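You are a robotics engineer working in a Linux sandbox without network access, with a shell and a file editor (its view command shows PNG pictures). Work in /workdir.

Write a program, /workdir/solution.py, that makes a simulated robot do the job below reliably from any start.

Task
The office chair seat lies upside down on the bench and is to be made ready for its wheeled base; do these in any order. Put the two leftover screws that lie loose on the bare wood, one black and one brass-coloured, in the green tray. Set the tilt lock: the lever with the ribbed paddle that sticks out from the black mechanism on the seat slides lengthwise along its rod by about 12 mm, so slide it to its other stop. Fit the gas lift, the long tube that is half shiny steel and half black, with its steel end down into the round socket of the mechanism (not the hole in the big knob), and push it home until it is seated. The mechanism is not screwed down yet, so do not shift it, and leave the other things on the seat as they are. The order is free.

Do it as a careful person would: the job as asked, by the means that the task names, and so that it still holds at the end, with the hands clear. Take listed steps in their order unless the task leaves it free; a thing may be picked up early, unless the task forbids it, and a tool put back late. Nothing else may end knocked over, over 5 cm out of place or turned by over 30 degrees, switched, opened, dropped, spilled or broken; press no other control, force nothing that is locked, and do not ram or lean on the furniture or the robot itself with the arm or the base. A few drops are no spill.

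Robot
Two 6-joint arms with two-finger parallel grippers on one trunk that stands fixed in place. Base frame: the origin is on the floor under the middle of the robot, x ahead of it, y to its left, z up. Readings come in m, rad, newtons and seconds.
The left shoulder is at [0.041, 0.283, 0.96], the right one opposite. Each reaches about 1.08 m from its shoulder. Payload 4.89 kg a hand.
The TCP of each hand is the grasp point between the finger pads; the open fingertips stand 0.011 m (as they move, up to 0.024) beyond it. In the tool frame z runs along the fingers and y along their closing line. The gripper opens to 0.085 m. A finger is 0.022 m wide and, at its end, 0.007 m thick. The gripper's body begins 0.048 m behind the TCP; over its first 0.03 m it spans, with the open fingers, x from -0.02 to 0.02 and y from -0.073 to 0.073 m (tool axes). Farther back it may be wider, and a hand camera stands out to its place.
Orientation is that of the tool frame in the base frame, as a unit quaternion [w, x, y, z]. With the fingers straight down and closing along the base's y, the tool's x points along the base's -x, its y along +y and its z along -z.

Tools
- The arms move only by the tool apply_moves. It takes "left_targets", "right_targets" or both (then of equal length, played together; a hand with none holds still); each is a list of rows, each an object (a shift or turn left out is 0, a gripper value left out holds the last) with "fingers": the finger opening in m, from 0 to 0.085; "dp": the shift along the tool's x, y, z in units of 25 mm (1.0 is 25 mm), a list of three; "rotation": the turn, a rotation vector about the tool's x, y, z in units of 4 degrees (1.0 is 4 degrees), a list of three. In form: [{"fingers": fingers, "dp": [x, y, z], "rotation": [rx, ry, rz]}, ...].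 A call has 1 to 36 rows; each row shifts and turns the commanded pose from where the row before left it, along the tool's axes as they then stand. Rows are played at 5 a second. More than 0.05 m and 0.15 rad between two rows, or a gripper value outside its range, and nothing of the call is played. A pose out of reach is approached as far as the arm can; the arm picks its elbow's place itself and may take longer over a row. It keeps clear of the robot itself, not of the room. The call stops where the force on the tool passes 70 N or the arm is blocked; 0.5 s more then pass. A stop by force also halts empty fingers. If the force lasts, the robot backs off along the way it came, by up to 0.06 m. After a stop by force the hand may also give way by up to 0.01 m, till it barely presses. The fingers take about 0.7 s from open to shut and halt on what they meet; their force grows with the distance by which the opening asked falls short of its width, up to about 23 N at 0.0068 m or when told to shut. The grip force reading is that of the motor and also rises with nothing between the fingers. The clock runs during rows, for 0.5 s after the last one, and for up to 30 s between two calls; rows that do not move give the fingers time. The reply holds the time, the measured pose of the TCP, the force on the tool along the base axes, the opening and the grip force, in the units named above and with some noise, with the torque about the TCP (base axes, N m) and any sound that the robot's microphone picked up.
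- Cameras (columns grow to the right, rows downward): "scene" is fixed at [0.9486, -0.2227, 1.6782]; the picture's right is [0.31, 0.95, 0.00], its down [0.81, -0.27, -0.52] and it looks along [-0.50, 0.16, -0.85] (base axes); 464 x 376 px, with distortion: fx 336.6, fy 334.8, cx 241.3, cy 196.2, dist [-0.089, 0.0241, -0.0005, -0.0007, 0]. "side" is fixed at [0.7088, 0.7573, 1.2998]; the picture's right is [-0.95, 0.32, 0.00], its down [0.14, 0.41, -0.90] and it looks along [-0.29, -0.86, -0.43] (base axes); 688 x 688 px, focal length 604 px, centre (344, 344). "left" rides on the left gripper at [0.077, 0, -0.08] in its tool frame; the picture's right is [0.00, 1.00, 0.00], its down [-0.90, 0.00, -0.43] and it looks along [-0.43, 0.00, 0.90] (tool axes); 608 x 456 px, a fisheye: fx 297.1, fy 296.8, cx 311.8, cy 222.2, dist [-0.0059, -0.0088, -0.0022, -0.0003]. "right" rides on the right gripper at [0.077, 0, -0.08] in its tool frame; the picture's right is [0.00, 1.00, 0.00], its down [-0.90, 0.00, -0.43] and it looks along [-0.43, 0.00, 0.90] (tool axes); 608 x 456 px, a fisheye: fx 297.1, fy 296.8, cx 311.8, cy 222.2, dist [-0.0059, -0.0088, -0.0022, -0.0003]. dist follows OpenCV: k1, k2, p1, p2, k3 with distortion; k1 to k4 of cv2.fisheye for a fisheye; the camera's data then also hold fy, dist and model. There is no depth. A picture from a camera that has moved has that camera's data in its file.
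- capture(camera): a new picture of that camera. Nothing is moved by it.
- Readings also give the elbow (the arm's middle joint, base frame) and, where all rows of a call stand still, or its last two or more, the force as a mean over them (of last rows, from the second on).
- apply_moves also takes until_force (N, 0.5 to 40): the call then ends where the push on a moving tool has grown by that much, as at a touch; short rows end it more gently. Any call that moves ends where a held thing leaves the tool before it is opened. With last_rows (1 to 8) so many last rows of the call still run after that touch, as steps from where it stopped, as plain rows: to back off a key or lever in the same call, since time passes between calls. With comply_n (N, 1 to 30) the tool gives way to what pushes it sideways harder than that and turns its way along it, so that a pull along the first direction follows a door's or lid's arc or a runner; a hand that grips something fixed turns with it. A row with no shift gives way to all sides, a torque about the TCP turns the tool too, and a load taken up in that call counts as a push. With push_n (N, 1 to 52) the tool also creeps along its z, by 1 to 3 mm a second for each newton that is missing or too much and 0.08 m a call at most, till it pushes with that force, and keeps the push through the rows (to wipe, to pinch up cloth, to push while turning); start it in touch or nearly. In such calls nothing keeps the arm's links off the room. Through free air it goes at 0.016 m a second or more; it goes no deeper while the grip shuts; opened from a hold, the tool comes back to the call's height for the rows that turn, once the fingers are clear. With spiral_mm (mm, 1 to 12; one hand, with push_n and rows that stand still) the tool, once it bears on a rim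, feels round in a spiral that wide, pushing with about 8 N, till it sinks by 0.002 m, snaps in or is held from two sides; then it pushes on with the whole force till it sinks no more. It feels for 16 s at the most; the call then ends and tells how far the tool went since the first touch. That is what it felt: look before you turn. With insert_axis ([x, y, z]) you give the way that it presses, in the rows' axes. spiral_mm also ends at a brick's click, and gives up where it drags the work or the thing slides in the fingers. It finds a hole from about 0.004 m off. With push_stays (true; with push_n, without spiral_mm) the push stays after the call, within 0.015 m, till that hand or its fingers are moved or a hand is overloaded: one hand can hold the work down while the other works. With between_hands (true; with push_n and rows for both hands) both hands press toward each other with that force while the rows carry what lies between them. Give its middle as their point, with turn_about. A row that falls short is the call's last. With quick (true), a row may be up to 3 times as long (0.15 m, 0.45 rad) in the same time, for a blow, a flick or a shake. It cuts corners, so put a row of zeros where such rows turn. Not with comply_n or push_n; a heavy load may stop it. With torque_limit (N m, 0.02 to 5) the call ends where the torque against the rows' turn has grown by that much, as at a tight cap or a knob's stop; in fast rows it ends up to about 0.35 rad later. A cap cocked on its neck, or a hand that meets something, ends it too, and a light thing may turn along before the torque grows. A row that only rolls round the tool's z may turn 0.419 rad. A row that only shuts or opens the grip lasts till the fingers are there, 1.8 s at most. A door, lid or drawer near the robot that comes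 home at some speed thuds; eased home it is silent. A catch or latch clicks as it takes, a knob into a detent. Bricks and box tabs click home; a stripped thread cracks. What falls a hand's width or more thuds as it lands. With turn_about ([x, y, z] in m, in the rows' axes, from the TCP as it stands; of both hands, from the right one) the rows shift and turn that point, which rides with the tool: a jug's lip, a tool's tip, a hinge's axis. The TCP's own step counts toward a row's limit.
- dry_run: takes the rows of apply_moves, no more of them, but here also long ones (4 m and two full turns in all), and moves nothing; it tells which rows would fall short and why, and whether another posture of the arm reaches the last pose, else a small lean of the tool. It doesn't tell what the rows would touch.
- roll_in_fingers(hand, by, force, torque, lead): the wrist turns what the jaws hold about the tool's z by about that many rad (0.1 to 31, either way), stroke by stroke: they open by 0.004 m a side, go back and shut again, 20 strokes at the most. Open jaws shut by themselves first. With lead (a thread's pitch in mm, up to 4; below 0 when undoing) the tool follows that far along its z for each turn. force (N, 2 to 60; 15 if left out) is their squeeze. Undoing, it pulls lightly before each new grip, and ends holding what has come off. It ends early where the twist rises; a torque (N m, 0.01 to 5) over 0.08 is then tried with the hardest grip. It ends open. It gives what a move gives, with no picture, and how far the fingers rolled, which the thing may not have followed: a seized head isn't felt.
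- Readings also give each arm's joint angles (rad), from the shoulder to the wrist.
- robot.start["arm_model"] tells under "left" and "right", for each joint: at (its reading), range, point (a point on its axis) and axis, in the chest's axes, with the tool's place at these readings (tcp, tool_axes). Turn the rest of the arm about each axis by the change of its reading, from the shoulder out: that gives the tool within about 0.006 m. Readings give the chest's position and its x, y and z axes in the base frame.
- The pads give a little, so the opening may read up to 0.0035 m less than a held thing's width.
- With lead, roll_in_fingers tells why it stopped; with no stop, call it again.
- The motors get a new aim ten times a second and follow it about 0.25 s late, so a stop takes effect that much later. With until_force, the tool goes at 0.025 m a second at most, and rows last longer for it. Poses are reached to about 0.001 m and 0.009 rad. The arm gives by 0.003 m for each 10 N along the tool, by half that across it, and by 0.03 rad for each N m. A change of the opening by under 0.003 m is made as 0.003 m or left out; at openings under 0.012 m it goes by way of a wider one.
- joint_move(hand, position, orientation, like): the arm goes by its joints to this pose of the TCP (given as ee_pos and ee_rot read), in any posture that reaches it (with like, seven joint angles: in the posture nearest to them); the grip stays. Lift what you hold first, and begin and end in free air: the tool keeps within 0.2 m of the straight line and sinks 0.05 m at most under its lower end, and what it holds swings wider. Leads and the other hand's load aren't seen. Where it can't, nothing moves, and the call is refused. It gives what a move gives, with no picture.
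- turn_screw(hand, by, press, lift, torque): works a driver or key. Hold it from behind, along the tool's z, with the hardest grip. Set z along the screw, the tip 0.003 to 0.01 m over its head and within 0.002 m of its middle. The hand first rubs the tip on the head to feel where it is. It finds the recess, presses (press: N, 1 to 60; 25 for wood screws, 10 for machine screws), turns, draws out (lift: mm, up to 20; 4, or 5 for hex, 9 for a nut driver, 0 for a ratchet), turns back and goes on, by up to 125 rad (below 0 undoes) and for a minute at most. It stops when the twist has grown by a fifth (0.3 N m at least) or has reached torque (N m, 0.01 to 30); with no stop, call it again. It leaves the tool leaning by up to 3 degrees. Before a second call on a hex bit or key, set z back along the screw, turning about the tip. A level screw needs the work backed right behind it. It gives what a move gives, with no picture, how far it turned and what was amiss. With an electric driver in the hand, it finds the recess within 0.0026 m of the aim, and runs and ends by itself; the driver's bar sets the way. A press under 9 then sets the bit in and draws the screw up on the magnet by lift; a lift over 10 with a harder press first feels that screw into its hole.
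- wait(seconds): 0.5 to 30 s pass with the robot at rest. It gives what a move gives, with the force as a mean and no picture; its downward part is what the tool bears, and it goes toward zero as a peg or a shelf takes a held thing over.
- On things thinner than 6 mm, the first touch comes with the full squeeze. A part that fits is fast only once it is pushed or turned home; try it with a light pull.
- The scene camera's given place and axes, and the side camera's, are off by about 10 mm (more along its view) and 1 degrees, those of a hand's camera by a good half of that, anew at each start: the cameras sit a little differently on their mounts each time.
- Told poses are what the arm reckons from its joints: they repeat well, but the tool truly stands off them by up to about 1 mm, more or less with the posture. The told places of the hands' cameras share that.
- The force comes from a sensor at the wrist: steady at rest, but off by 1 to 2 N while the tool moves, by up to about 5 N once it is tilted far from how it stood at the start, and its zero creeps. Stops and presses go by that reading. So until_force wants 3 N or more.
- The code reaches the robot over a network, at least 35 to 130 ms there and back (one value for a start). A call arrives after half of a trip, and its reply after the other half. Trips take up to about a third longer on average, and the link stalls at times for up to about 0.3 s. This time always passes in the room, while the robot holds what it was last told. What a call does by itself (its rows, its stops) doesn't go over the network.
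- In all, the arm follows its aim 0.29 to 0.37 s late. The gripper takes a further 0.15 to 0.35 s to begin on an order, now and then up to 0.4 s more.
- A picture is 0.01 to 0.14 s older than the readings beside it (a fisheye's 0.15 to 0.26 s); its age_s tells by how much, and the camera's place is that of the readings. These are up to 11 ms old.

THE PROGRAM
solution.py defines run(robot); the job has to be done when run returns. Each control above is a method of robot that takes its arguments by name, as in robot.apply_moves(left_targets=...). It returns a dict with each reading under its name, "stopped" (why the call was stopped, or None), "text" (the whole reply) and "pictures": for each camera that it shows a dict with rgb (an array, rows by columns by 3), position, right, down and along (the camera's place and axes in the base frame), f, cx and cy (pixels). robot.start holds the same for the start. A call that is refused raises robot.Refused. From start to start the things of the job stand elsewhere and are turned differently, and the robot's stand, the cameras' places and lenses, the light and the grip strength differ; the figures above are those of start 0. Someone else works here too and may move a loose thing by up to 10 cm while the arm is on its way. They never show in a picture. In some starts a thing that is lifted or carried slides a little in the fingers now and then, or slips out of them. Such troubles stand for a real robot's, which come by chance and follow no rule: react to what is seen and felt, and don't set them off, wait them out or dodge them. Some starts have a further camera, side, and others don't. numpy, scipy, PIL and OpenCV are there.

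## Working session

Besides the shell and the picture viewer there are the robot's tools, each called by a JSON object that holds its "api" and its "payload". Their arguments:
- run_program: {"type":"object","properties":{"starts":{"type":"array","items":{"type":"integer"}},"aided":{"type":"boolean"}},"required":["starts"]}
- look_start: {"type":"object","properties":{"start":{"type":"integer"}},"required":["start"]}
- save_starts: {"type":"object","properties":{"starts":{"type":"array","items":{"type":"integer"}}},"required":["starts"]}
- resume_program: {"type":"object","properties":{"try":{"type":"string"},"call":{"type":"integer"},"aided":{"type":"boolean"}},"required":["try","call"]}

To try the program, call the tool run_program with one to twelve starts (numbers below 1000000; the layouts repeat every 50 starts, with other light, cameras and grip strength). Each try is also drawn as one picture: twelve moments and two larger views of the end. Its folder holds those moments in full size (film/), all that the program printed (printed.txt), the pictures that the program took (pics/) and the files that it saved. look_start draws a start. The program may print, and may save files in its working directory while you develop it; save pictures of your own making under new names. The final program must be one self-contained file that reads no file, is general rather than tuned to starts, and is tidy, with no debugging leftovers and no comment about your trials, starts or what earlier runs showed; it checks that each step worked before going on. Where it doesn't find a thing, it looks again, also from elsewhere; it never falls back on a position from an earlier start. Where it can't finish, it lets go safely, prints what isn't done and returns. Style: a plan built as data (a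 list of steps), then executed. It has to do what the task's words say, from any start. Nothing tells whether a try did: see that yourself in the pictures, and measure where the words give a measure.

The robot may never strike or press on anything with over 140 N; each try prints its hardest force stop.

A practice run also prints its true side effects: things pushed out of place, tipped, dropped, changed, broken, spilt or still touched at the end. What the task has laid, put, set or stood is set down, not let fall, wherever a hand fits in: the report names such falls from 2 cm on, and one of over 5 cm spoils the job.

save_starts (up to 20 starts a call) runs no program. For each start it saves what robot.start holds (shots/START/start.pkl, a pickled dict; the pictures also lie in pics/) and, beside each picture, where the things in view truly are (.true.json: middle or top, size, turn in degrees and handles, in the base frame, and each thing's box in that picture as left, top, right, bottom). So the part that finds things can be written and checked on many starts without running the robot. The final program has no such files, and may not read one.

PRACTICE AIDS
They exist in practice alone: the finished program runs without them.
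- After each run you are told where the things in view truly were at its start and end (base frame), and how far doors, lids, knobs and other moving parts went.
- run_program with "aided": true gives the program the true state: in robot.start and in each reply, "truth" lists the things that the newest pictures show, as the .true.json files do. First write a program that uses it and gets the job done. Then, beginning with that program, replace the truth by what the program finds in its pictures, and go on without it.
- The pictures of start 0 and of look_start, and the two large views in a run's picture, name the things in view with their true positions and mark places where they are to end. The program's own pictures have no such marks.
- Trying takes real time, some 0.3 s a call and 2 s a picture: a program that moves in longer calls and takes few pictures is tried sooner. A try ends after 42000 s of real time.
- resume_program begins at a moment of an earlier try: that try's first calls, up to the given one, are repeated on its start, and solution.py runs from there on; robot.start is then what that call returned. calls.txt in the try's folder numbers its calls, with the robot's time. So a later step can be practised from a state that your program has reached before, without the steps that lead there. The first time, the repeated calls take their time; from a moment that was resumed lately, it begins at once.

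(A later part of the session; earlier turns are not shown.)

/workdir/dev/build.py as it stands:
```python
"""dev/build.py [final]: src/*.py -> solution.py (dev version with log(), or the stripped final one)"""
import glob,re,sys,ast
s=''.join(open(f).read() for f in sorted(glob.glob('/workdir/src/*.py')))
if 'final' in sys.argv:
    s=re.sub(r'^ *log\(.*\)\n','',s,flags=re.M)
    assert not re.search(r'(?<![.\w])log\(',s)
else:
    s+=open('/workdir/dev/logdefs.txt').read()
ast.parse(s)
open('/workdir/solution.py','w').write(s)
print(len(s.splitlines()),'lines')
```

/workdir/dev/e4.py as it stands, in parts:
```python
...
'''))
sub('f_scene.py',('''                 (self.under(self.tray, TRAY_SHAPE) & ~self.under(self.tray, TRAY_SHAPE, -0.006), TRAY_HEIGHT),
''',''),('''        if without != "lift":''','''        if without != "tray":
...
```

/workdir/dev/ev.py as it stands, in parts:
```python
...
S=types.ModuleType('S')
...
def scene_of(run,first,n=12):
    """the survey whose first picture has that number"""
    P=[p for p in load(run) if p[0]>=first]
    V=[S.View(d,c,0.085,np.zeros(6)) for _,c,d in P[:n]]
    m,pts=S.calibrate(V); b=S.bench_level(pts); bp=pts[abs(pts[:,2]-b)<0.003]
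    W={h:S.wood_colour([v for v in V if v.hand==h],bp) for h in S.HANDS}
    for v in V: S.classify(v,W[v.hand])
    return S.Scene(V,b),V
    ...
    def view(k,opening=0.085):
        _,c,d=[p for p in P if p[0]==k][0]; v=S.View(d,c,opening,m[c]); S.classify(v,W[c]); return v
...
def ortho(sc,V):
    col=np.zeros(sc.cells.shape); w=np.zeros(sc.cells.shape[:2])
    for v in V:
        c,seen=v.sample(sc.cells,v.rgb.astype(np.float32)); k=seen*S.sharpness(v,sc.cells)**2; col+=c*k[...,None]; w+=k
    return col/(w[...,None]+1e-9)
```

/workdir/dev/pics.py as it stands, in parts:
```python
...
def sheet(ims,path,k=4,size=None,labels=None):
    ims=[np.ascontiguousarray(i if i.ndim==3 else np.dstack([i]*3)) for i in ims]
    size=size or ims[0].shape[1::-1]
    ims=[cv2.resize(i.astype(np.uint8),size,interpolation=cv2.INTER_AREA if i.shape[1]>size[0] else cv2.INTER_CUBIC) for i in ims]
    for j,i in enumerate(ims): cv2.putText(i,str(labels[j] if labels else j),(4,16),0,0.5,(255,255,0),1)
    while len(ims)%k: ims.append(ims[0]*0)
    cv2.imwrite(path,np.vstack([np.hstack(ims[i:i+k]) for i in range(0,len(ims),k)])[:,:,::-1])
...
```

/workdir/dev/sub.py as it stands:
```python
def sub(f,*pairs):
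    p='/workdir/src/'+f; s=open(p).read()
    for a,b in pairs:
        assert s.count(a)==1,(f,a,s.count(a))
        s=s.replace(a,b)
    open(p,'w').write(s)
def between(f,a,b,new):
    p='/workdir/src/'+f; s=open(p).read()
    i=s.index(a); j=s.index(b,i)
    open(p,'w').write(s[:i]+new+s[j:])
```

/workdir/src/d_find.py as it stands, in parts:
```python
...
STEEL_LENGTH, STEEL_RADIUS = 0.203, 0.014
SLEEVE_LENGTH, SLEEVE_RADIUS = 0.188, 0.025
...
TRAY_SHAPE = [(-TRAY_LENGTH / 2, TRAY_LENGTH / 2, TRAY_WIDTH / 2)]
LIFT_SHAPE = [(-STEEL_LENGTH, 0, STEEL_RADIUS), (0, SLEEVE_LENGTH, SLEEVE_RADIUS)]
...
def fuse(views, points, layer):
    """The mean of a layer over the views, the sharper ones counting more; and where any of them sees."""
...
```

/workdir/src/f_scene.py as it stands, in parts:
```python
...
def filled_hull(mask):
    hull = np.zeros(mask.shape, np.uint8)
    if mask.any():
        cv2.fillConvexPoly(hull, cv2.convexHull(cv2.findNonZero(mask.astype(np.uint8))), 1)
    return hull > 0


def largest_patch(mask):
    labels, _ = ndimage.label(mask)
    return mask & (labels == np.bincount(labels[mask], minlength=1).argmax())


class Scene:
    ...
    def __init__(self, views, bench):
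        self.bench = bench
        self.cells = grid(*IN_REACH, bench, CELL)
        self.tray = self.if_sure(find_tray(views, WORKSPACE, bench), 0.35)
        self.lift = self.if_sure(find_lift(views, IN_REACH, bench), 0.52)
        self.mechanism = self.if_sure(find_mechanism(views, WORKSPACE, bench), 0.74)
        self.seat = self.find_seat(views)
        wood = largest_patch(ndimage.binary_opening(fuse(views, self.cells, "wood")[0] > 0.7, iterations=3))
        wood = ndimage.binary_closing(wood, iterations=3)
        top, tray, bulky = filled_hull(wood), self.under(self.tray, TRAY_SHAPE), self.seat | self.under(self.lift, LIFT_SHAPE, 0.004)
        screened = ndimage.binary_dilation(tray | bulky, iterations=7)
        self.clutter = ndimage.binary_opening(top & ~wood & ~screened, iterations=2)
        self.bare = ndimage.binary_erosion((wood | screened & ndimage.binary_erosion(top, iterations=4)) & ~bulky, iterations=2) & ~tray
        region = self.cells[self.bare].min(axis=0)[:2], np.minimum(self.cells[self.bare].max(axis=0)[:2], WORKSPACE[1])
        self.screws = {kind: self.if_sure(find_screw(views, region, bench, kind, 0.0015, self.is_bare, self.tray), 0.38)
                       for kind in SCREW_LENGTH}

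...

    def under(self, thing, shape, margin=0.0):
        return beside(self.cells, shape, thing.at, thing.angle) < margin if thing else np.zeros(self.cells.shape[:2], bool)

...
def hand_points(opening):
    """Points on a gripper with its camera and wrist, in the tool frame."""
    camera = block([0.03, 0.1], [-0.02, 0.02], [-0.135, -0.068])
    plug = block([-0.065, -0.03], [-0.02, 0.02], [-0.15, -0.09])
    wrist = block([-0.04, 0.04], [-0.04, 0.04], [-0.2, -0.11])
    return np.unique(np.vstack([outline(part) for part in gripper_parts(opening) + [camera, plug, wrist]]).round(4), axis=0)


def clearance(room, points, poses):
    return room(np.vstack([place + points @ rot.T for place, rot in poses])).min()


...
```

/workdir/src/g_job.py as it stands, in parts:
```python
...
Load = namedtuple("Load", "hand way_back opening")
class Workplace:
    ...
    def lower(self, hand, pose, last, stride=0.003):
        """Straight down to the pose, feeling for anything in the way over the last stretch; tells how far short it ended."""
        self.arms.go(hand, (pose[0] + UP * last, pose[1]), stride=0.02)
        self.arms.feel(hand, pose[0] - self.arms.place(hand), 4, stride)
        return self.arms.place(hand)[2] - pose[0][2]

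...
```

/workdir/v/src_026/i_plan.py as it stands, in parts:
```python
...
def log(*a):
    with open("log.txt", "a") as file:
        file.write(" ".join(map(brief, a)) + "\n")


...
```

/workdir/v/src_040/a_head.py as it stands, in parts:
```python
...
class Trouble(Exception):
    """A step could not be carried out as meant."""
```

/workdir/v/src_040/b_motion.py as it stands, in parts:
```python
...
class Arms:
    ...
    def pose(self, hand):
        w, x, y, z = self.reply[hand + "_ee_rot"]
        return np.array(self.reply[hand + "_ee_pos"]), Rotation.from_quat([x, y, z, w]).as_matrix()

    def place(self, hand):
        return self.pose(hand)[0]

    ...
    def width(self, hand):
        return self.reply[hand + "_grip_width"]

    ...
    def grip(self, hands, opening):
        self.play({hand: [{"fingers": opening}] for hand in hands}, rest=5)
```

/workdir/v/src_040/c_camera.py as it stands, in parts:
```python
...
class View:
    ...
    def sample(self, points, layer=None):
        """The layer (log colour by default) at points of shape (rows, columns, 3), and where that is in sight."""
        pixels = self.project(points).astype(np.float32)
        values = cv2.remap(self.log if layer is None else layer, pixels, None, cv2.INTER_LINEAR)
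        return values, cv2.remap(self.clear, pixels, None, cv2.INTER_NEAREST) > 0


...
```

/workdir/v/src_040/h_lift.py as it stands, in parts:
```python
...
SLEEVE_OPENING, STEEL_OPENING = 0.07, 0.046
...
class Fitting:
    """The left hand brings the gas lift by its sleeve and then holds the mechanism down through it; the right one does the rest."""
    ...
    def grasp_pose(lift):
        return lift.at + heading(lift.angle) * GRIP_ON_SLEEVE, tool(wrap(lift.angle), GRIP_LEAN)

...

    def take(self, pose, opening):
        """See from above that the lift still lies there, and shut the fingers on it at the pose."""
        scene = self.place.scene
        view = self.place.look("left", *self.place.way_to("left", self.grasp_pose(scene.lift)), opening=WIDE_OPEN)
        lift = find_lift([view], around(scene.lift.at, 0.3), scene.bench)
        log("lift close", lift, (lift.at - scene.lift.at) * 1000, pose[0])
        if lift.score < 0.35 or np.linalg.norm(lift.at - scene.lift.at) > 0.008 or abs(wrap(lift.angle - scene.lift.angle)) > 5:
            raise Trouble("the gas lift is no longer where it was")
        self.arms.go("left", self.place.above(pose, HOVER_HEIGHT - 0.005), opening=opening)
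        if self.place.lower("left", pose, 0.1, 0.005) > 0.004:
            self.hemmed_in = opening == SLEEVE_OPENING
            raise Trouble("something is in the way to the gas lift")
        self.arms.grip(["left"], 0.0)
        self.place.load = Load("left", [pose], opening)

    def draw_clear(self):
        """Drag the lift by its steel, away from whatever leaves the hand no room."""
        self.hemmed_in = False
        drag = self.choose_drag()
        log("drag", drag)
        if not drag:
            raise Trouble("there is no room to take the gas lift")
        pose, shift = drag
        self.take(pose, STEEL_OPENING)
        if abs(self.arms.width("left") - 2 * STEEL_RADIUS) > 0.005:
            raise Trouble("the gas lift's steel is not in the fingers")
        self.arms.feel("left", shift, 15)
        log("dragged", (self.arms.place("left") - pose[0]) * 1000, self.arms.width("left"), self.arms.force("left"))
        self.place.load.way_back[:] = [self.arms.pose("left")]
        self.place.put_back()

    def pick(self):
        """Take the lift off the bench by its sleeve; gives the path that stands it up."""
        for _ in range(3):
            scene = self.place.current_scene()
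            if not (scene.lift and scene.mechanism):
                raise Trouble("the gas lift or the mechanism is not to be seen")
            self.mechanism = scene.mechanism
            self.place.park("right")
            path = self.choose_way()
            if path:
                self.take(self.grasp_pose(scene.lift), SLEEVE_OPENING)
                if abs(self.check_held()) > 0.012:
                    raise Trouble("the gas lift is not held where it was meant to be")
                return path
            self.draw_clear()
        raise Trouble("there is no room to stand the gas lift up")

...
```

View /workdir/v/a.png

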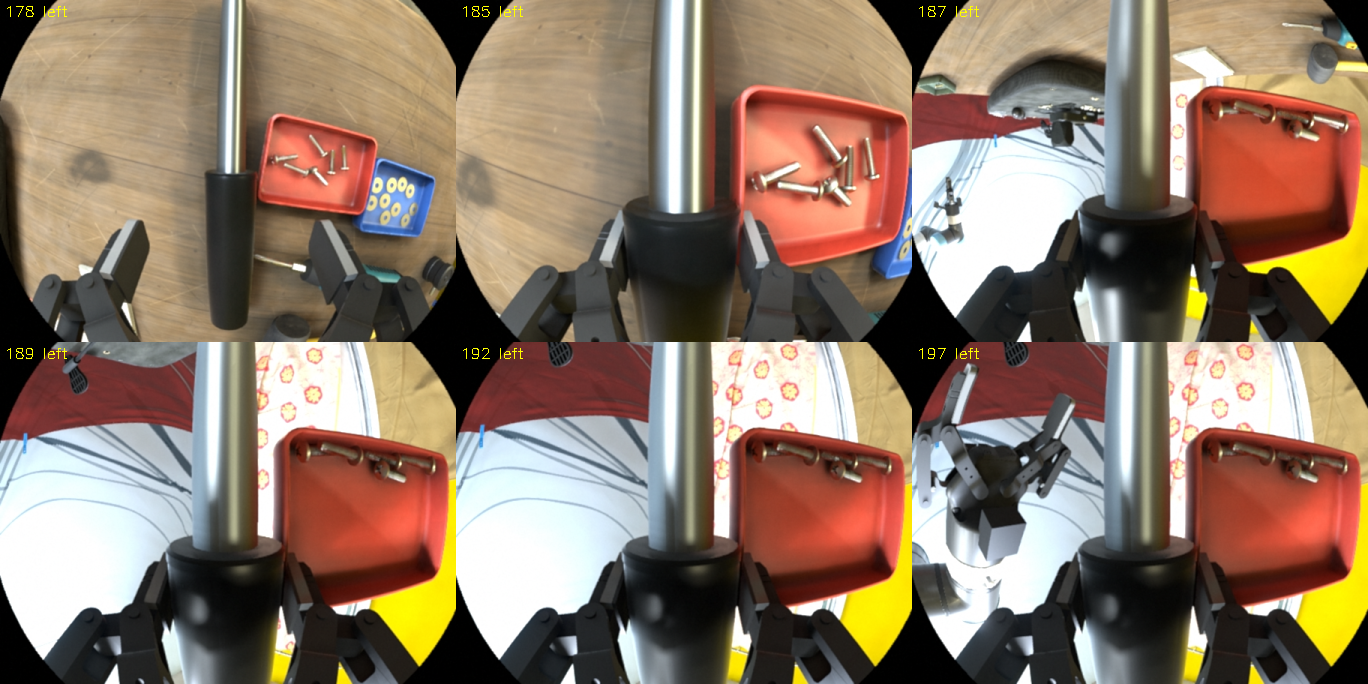

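```bash
cd /workdir && cat > dev/e6.py <<'E'
from sub import *
between('f_scene.py','        wood = largest_patch(ndimage.binary_opening(fuse','        region = ','''        self.bare, self.clutter = self.find_floor(views)
''')
sub('f_scene.py',('    def under(self, thing','''    def find_floor(self, views):
        """The cells of bare wood, and those under other things; beside a bulky thing, two views that show wood are enough."""
        wood = largest_patch(ndimage.binary_opening(fuse(views, self.cells, "wood")[0] > 0.7, iterations=3))
        top, bulky = filled_hull(wood), self.seat | self.under(self.lift, LIFT_SHAPE, 0.004)
        glimpsed = np.sort([np.multiply(*view.sample(self.cells, view.wood)) for view in views], axis=0)[-2] > 0.7
        by_tray, by_bulky = self.under(self.tray, TRAY_SHAPE, 0.028), ndimage.binary_dilation(bulky, iterations=9)
        wood = ndimage.binary_closing(wood | (by_tray | by_bulky & glimpsed) & ndimage.binary_erosion(top, iterations=4), iterations=3)
        return (ndimage.binary_erosion(wood & ~bulky, iterations=2) & ~self.under(self.tray, TRAY_SHAPE),
                ndimage.binary_opening(top & ~(wood | bulky | by_tray), iterations=2))

    def under(self, thing'''))
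sub('h_lift.py',('''                self.take(self.grasp_pose(scene.lift), SLEEVE_OPENING)
''','''                self.take(self.grasp_pose(scene.lift), SLEEVE_OPENING, SLEEVE_RADIUS)
'''),
('def take(self, pose, opening):','def take(self, pose, opening, radius):'),
('and shut the fingers on it at the pose."""','and shut the fingers on its part of that radius, and on nothing else."""'),
('''        if self.place.lower("left", pose, 0.1, 0.005) > 0.004:
            self.hemmed_in = opening == SLEEVE_OPENING
            raise Trouble("something is in the way to the gas lift")
        self.arms.grip(["left"], 0.0)
        self.place.load = Load("left", [pose], opening)
''','''        self.hemmed_in = radius == SLEEVE_RADIUS
        if self.place.lower("left", pose, 0.1, 0.005) > 0.004:
            raise Trouble("something is in the way to the gas lift")
        self.arms.grip(["left"], 0.0)
        self.place.load = Load("left", [pose], opening)
        log("taken", self.arms.width("left"))
        if not -0.005 < self.arms.width("left") - 2 * radius < 0.0016:
            raise Trouble("what is in the fingers is not just the gas lift")
        self.hemmed_in = False
'''),
('''        self.take(pose, STEEL_OPENING)
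        if abs(self.arms.width("left") - 2 * STEEL_RADIUS) > 0.005:
            raise Trouble("the gas lift's steel is not in the fingers")
''','''        self.take(pose, STEEL_OPENING, STEEL_RADIUS)
'''))
E
dev/py dev/e6.py && grep -h "^dragged\|^steel" runs/0*/log.txt | awk '{print $1,$2,$3,$4,$5}' | cut -c1-60 | sort | uniq -c | sort -rn | awk '{print $2,$3,$6}' | sort | uniq -c | head -8; grep -h "^dragged" runs/0*/log.txt; cat > dev/t4.py <<'E'
from ev import *
import multiprocessing as mp
def one(a):
    run,first,n=a
    cv2.setNumThreads(1)
    sc,V=scene_of(run,first,n)
    room=sc.room('lift'); free=S.clearance(room,S.hand_points(S.SLEEVE_OPENING),[S.Fitting.grasp_pose(sc.lift)])
    return f"{run} {first} free {free:.4f} "+' '.join(f"{k}: {s.at[:2]} {s.score:.2f}" if s else f'{k}: None' for k,s in sc.screws.items()),0.5*ortho(sc,V)+0.5*np.dstack([sc.clutter*255,sc.bare*160,sc.seat*255])
if __name__=='__main__':
    J=[('042_start35',1,16),('043_start35',1,16),('041_start39',1,16),('040_start39',46,12),('040_start44',1,12),('040_start45',1,12),('039_start1002',1,12),('039_start2279',1,12),('040_start37',1,12),('040_start38',1,12),('037_start519',1,12),('037_start925',1,12)]
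    with mp.Pool(2) as p: R=p.map(one,J)
    for r in R: print(r[0])
    sheet([r[1] for r in R],'/workdir/v/a.png',4,(422,325))
E
dev/py dev/t4.py
```

```text
      1 dragged [-0.603 0.0272
      1 dragged [0.2641 0.0272
      1 steel 0.0275 -0.14]
      1 steel 0.0275 1.23]
      1 steel 0.0275 1.26]
      2 steel 0.0275 1.42]
      1 steel 0.0275 1.51]
      1 steel 0.0275 1.52]
dragged [0.2641 59.77 -0.4607] 0.0272 [-0.18 -2.72 -0.57]
dragged [-0.603 58.93 -0.4948] 0.0272 [-0.49 -4.66 2.67]
042_start35 1 free -0.0020 black: None brass: None
043_start35 1 free -0.0020 black: None brass: None
041_start39 1 free 0.0119 black: [ 0.399 -0.098] 0.72 brass: [0.5955 0.211 ] 0.84
040_start39 46 free 0.0116 black: [ 0.3975 -0.096 ] 0.61 brass: [0.5955 0.2115] 0.83
040_start44 1 free 0.0118 black: [ 0.4155 -0.0345] 0.79 brass: [0.5295 0.2115] 0.81
040_start45 1 free 0.0103 black: [0.4155 0.016 ] 0.71 brass: [0.393 0.205] 0.74
039_start1002 1 free 0.0119 black: [ 0.516  -0.0345] 0.78 brass: [0.5385 0.2235] 0.78
039_start2279 1 free 0.0071 black: [ 0.5145 -0.0345] 0.77 brass: [0.5895 0.309 ] 0.83
040_start37 1 free 0.0104 black: [ 0.515  -0.0845] 0.71 brass: [ 0.302  -0.0485] 0.44
040_start38 1 free 0.0104 black: [ 0.4645 -0.0855] 0.76 brass: [ 0.529  -0.0255] 0.76
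037_start519 1 free 0.0134 black: [ 0.4155 -0.0345] 0.70 brass: [0.3825 0.2295] 0.80
037_start925 1 free 0.0119 black: [ 0.465  -0.0345] 0.76 brass: [0.414 0.198] 0.76
```

View /workdir/v/a.png

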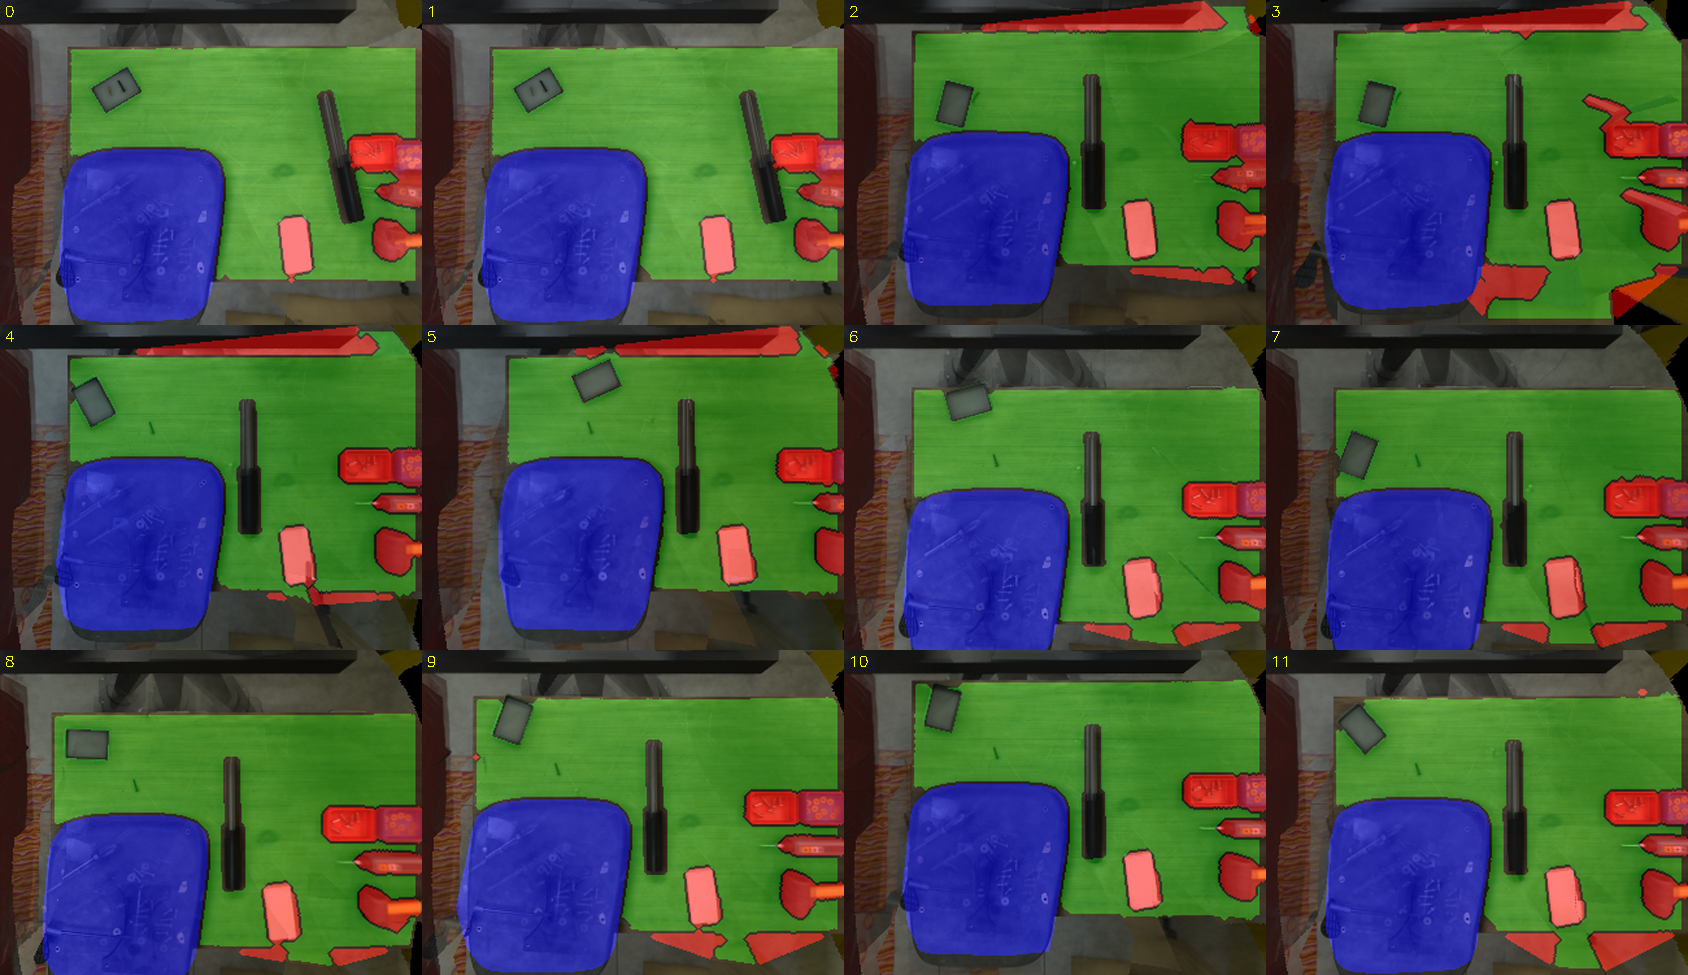

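```bash
cd /workdir && python3 dev/build.py
```

```text
1437 lines
```

{"api": "resume_program", "payload": {"try": "040_start35", "call": 111}}

```text
start 35: the program ran to its end; ended at 527 s after 153 calls; force stops 0; side effects: spare screw was pushed out of place; picture: runs/044_start35/film.png
truly, at the start (base frame, m): extra long blackened cross-head screw middle [0.465, -0.035, 0.754], turned -90.0 degrees; green parts tray middle [0.375, -0.144, 0.762], turned 121.0 degrees; brass-coloured cross-head screw middle [0.368, -0.001, 0.764], turned 15.0 degrees; tilt housing middle [0.832, -0.053, 0.856], turned to -0.0 degrees (shut 0.0, open 14.0); scrap of clear wrapping film middle [0.616, -0.225, 0.83], its own corners [[0.596, -0.188, 0.825], [0.586, -0.256, 0.825], [0.635, -0.259, 0.825], [0.644, -0.2, 0.825]], 87% lying open; cross-head screw middle [0.665, -0.265, 0.815], turned -90.0 degrees; gas lift middle [0.535, 0.266, 0.775], turned 90.0 degrees; black screwdriver middle [0.693, -0.17, 0.838], turned -147.0 degrees; gas lift sleeve middle [0.679, 0.266, 0.775], turned to 0.0 degrees (shut 0.0, open 360.0); cross-head screw middle [0.758, 0.14, 0.815], turned -90.0 degrees; long cross-head screw middle [0.706, -0.008, 0.829], turned -37.0 degrees; cross-head screw middle [0.704, -0.031, 0.829], turned -62.0 degrees; tilt tension knob middle [0.79, -0.046, 0.911], turned to 360.0 degrees (shut 0.0, open 1080.0); height lever middle [0.874, -0.265, 0.87], turned to -0.0 degrees (shut 0.0, open 25.0); cross-head screw middle [0.715, -0.037, 0.829], turned -77.0 degrees; cross-head screw middle [0.809, 0.063, 0.829], turned 62.0 degrees
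truly, at the end (base frame, m): extra long blackened cross-head screw middle [0.364, -0.128, 0.758], turned -65.0 degrees; green parts tray middle [0.375, -0.144, 0.762], turned 121.0 degrees; brass-coloured cross-head screw middle [0.38, -0.162, 0.758], turned 80.0 degrees; tilt housing middle [0.832, -0.053, 0.856], turned to -0.0 degrees (shut 0.0, open 14.0); cross-head screw middle [0.563, 0.599, 0.758], turned 177.0 degrees; cross-head screw middle [0.542, 0.633, 0.759], turned 138.0 degrees; cross-head screw middle [0.572, 0.614, 0.759], turned -1.0 degrees; red screw tray middle [0.563, 0.64, 0.762], turned -87.0 degrees; scrap of clear wrapping film middle [0.616, -0.226, 0.83], its own corners [[0.596, -0.189, 0.825], [0.587, -0.258, 0.825], [0.637, -0.26, 0.825], [0.644, -0.202, 0.825]], 86% lying open
truly, parts that move: tilt housing turns from 0 (shut) to 14 (open) degrees: -0 at the start, -0 to -0 on the way, -0 at the end; gas lift sleeve turns from 0 (shut) to 360 (open) degrees: 0 at the start, 0 to 0.2 on the way, 0.1 at the end; tilt tension knob turns from 0 (shut) to 1080 (open) degrees: 360 at the start, 360 to 360 on the way, 360 at the end; height lever turns from 0 (shut) to 25 (open) degrees: -0 at the start, -0 to -0 on the way, -0 at the end; left front armrest thread slides from 0 (shut) to 0 (open) mm: -0 at the start, -0 to -0 on the way, -0 at the end; gas lift release pin slides from 0 (shut) to 7 (open) mm: -0 at the start, -0 to -0 on the way, -0 at the end; right bench drawer slides from 0 (shut) to 330 (open) mm: 0 at the start, 0 to 0 on the way, 0 at the end; tilt lock slide of the height lever slides from 0 (shut) to 12 (open) mm: 0 at the start, 0 to 0 on the way, 0 at the end
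all done
```

```bash
cd /workdir && grep -v "^press\|^slide\|^miss" runs/044_start35/log.txt | head -40 | cut -c1-250
```

```text
== put the black screw in the tray
scene 0.751 ([0.375 -0.1435 0.776] 120.8 0.8598) ([0.5876 0.5437 0.776] 12.6 0.7113) ([0.868 -0.053 0.879] -4 0.8983) {black:None brass:None}
in tray black ([0.3755 -0.1445 0.776] 120.8 0.8919) ([0.3639 -0.1274 0.758] 30 False 0.8789)
== put the brass screw in the tray
in tray brass ([0.3745 -0.1455 0.776] 120.8 0.9002) ([0.3797 -0.1613 0.758] 12 False 0.8953)
== stand the gas lift in the socket
drag (([0.5144 0.5274 0.785] [-0.9759 -0.2181 0 -0.2181 0.9759 0 0 0 -1]) [0.0131 -0.0586 0])
lift close ([0.5871 0.5457 0.776] 13.4 0.5434) [-0.4392 1.995 0] [0.5144 0.5274 0.785]
taken 0.0272
dragged [13.91 -58.08 0.0652] 0.0276 [-1 3.13 0.55]
scene 0.7507 ([0.375 -0.1435 0.7757] 120.8 0.8688) ([0.6005 0.486 0.7757] 14.2 0.7986) ([0.868 -0.0545 0.8787] -4 0.8691) {black:None brass:None}
way [0.4619 0.4509 1.001] -35
lift close ([0.6005 0.4864 0.7757] 14.2 0.6387) [0.0153 0.3773 0] [0.6218 0.4914 0.7757]
taken 0.0504
held -0.001 0.4983
held 0.0035 0.74
held 6.939e-17 0.7236
held 6.939e-17 0.7455
held 6.939e-17 0.7174
tube [0.0522 1.694 0.5] [-0.0034 -0.0093 1] 0.428 (([-1.4 -1 0] 0.792) ([1.2 -2.4 0] 0.7673))
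socket [0.8697 -0.0535 0.8787] tip [0.8702 -0.0521 0.9238]
stopped: stopped in row 19 (left hand): the force on the tool changed by as much as was asked; the commanded pose now lies on the row's line, as far along as the tool got 425.9 [0.8698 -0.0547 1.072] [0.8538 -0.1549 1.029] 0.0504 0.0853
held -0.001 0.7277
entered [0 0 0] [0.7359 -0.352 -31.16] -8.19
== push the gas lift home
heard: snap
steel 0.0276 [0.71 1.37 1.83] [0.31 0.54 1.81]
pulled -13.21 0.03115
== slide the tilt lock
lever ([0.8656 -0.257 0.8663] 83.83 0.4184) [-0.3546 -6.802 0.0413]
rod 0.0076 [-0.1099 -0.532 0.0007] [1.26 -0.5 1.12]
heard: click
lever ([0.8668 -0.2443 0.8664] 84.16 0.3331) [0.7926 5.893 0.1316]
== let go of the gas lift
standing [0.0059 0.0133 0.9999] 0.4491
== take the right hand away
== take the left hand away
```

```bash
cd /workdir && cp solution.py v/sol_045.py && cp -r src v/src_045
```

```text
(no output)
```

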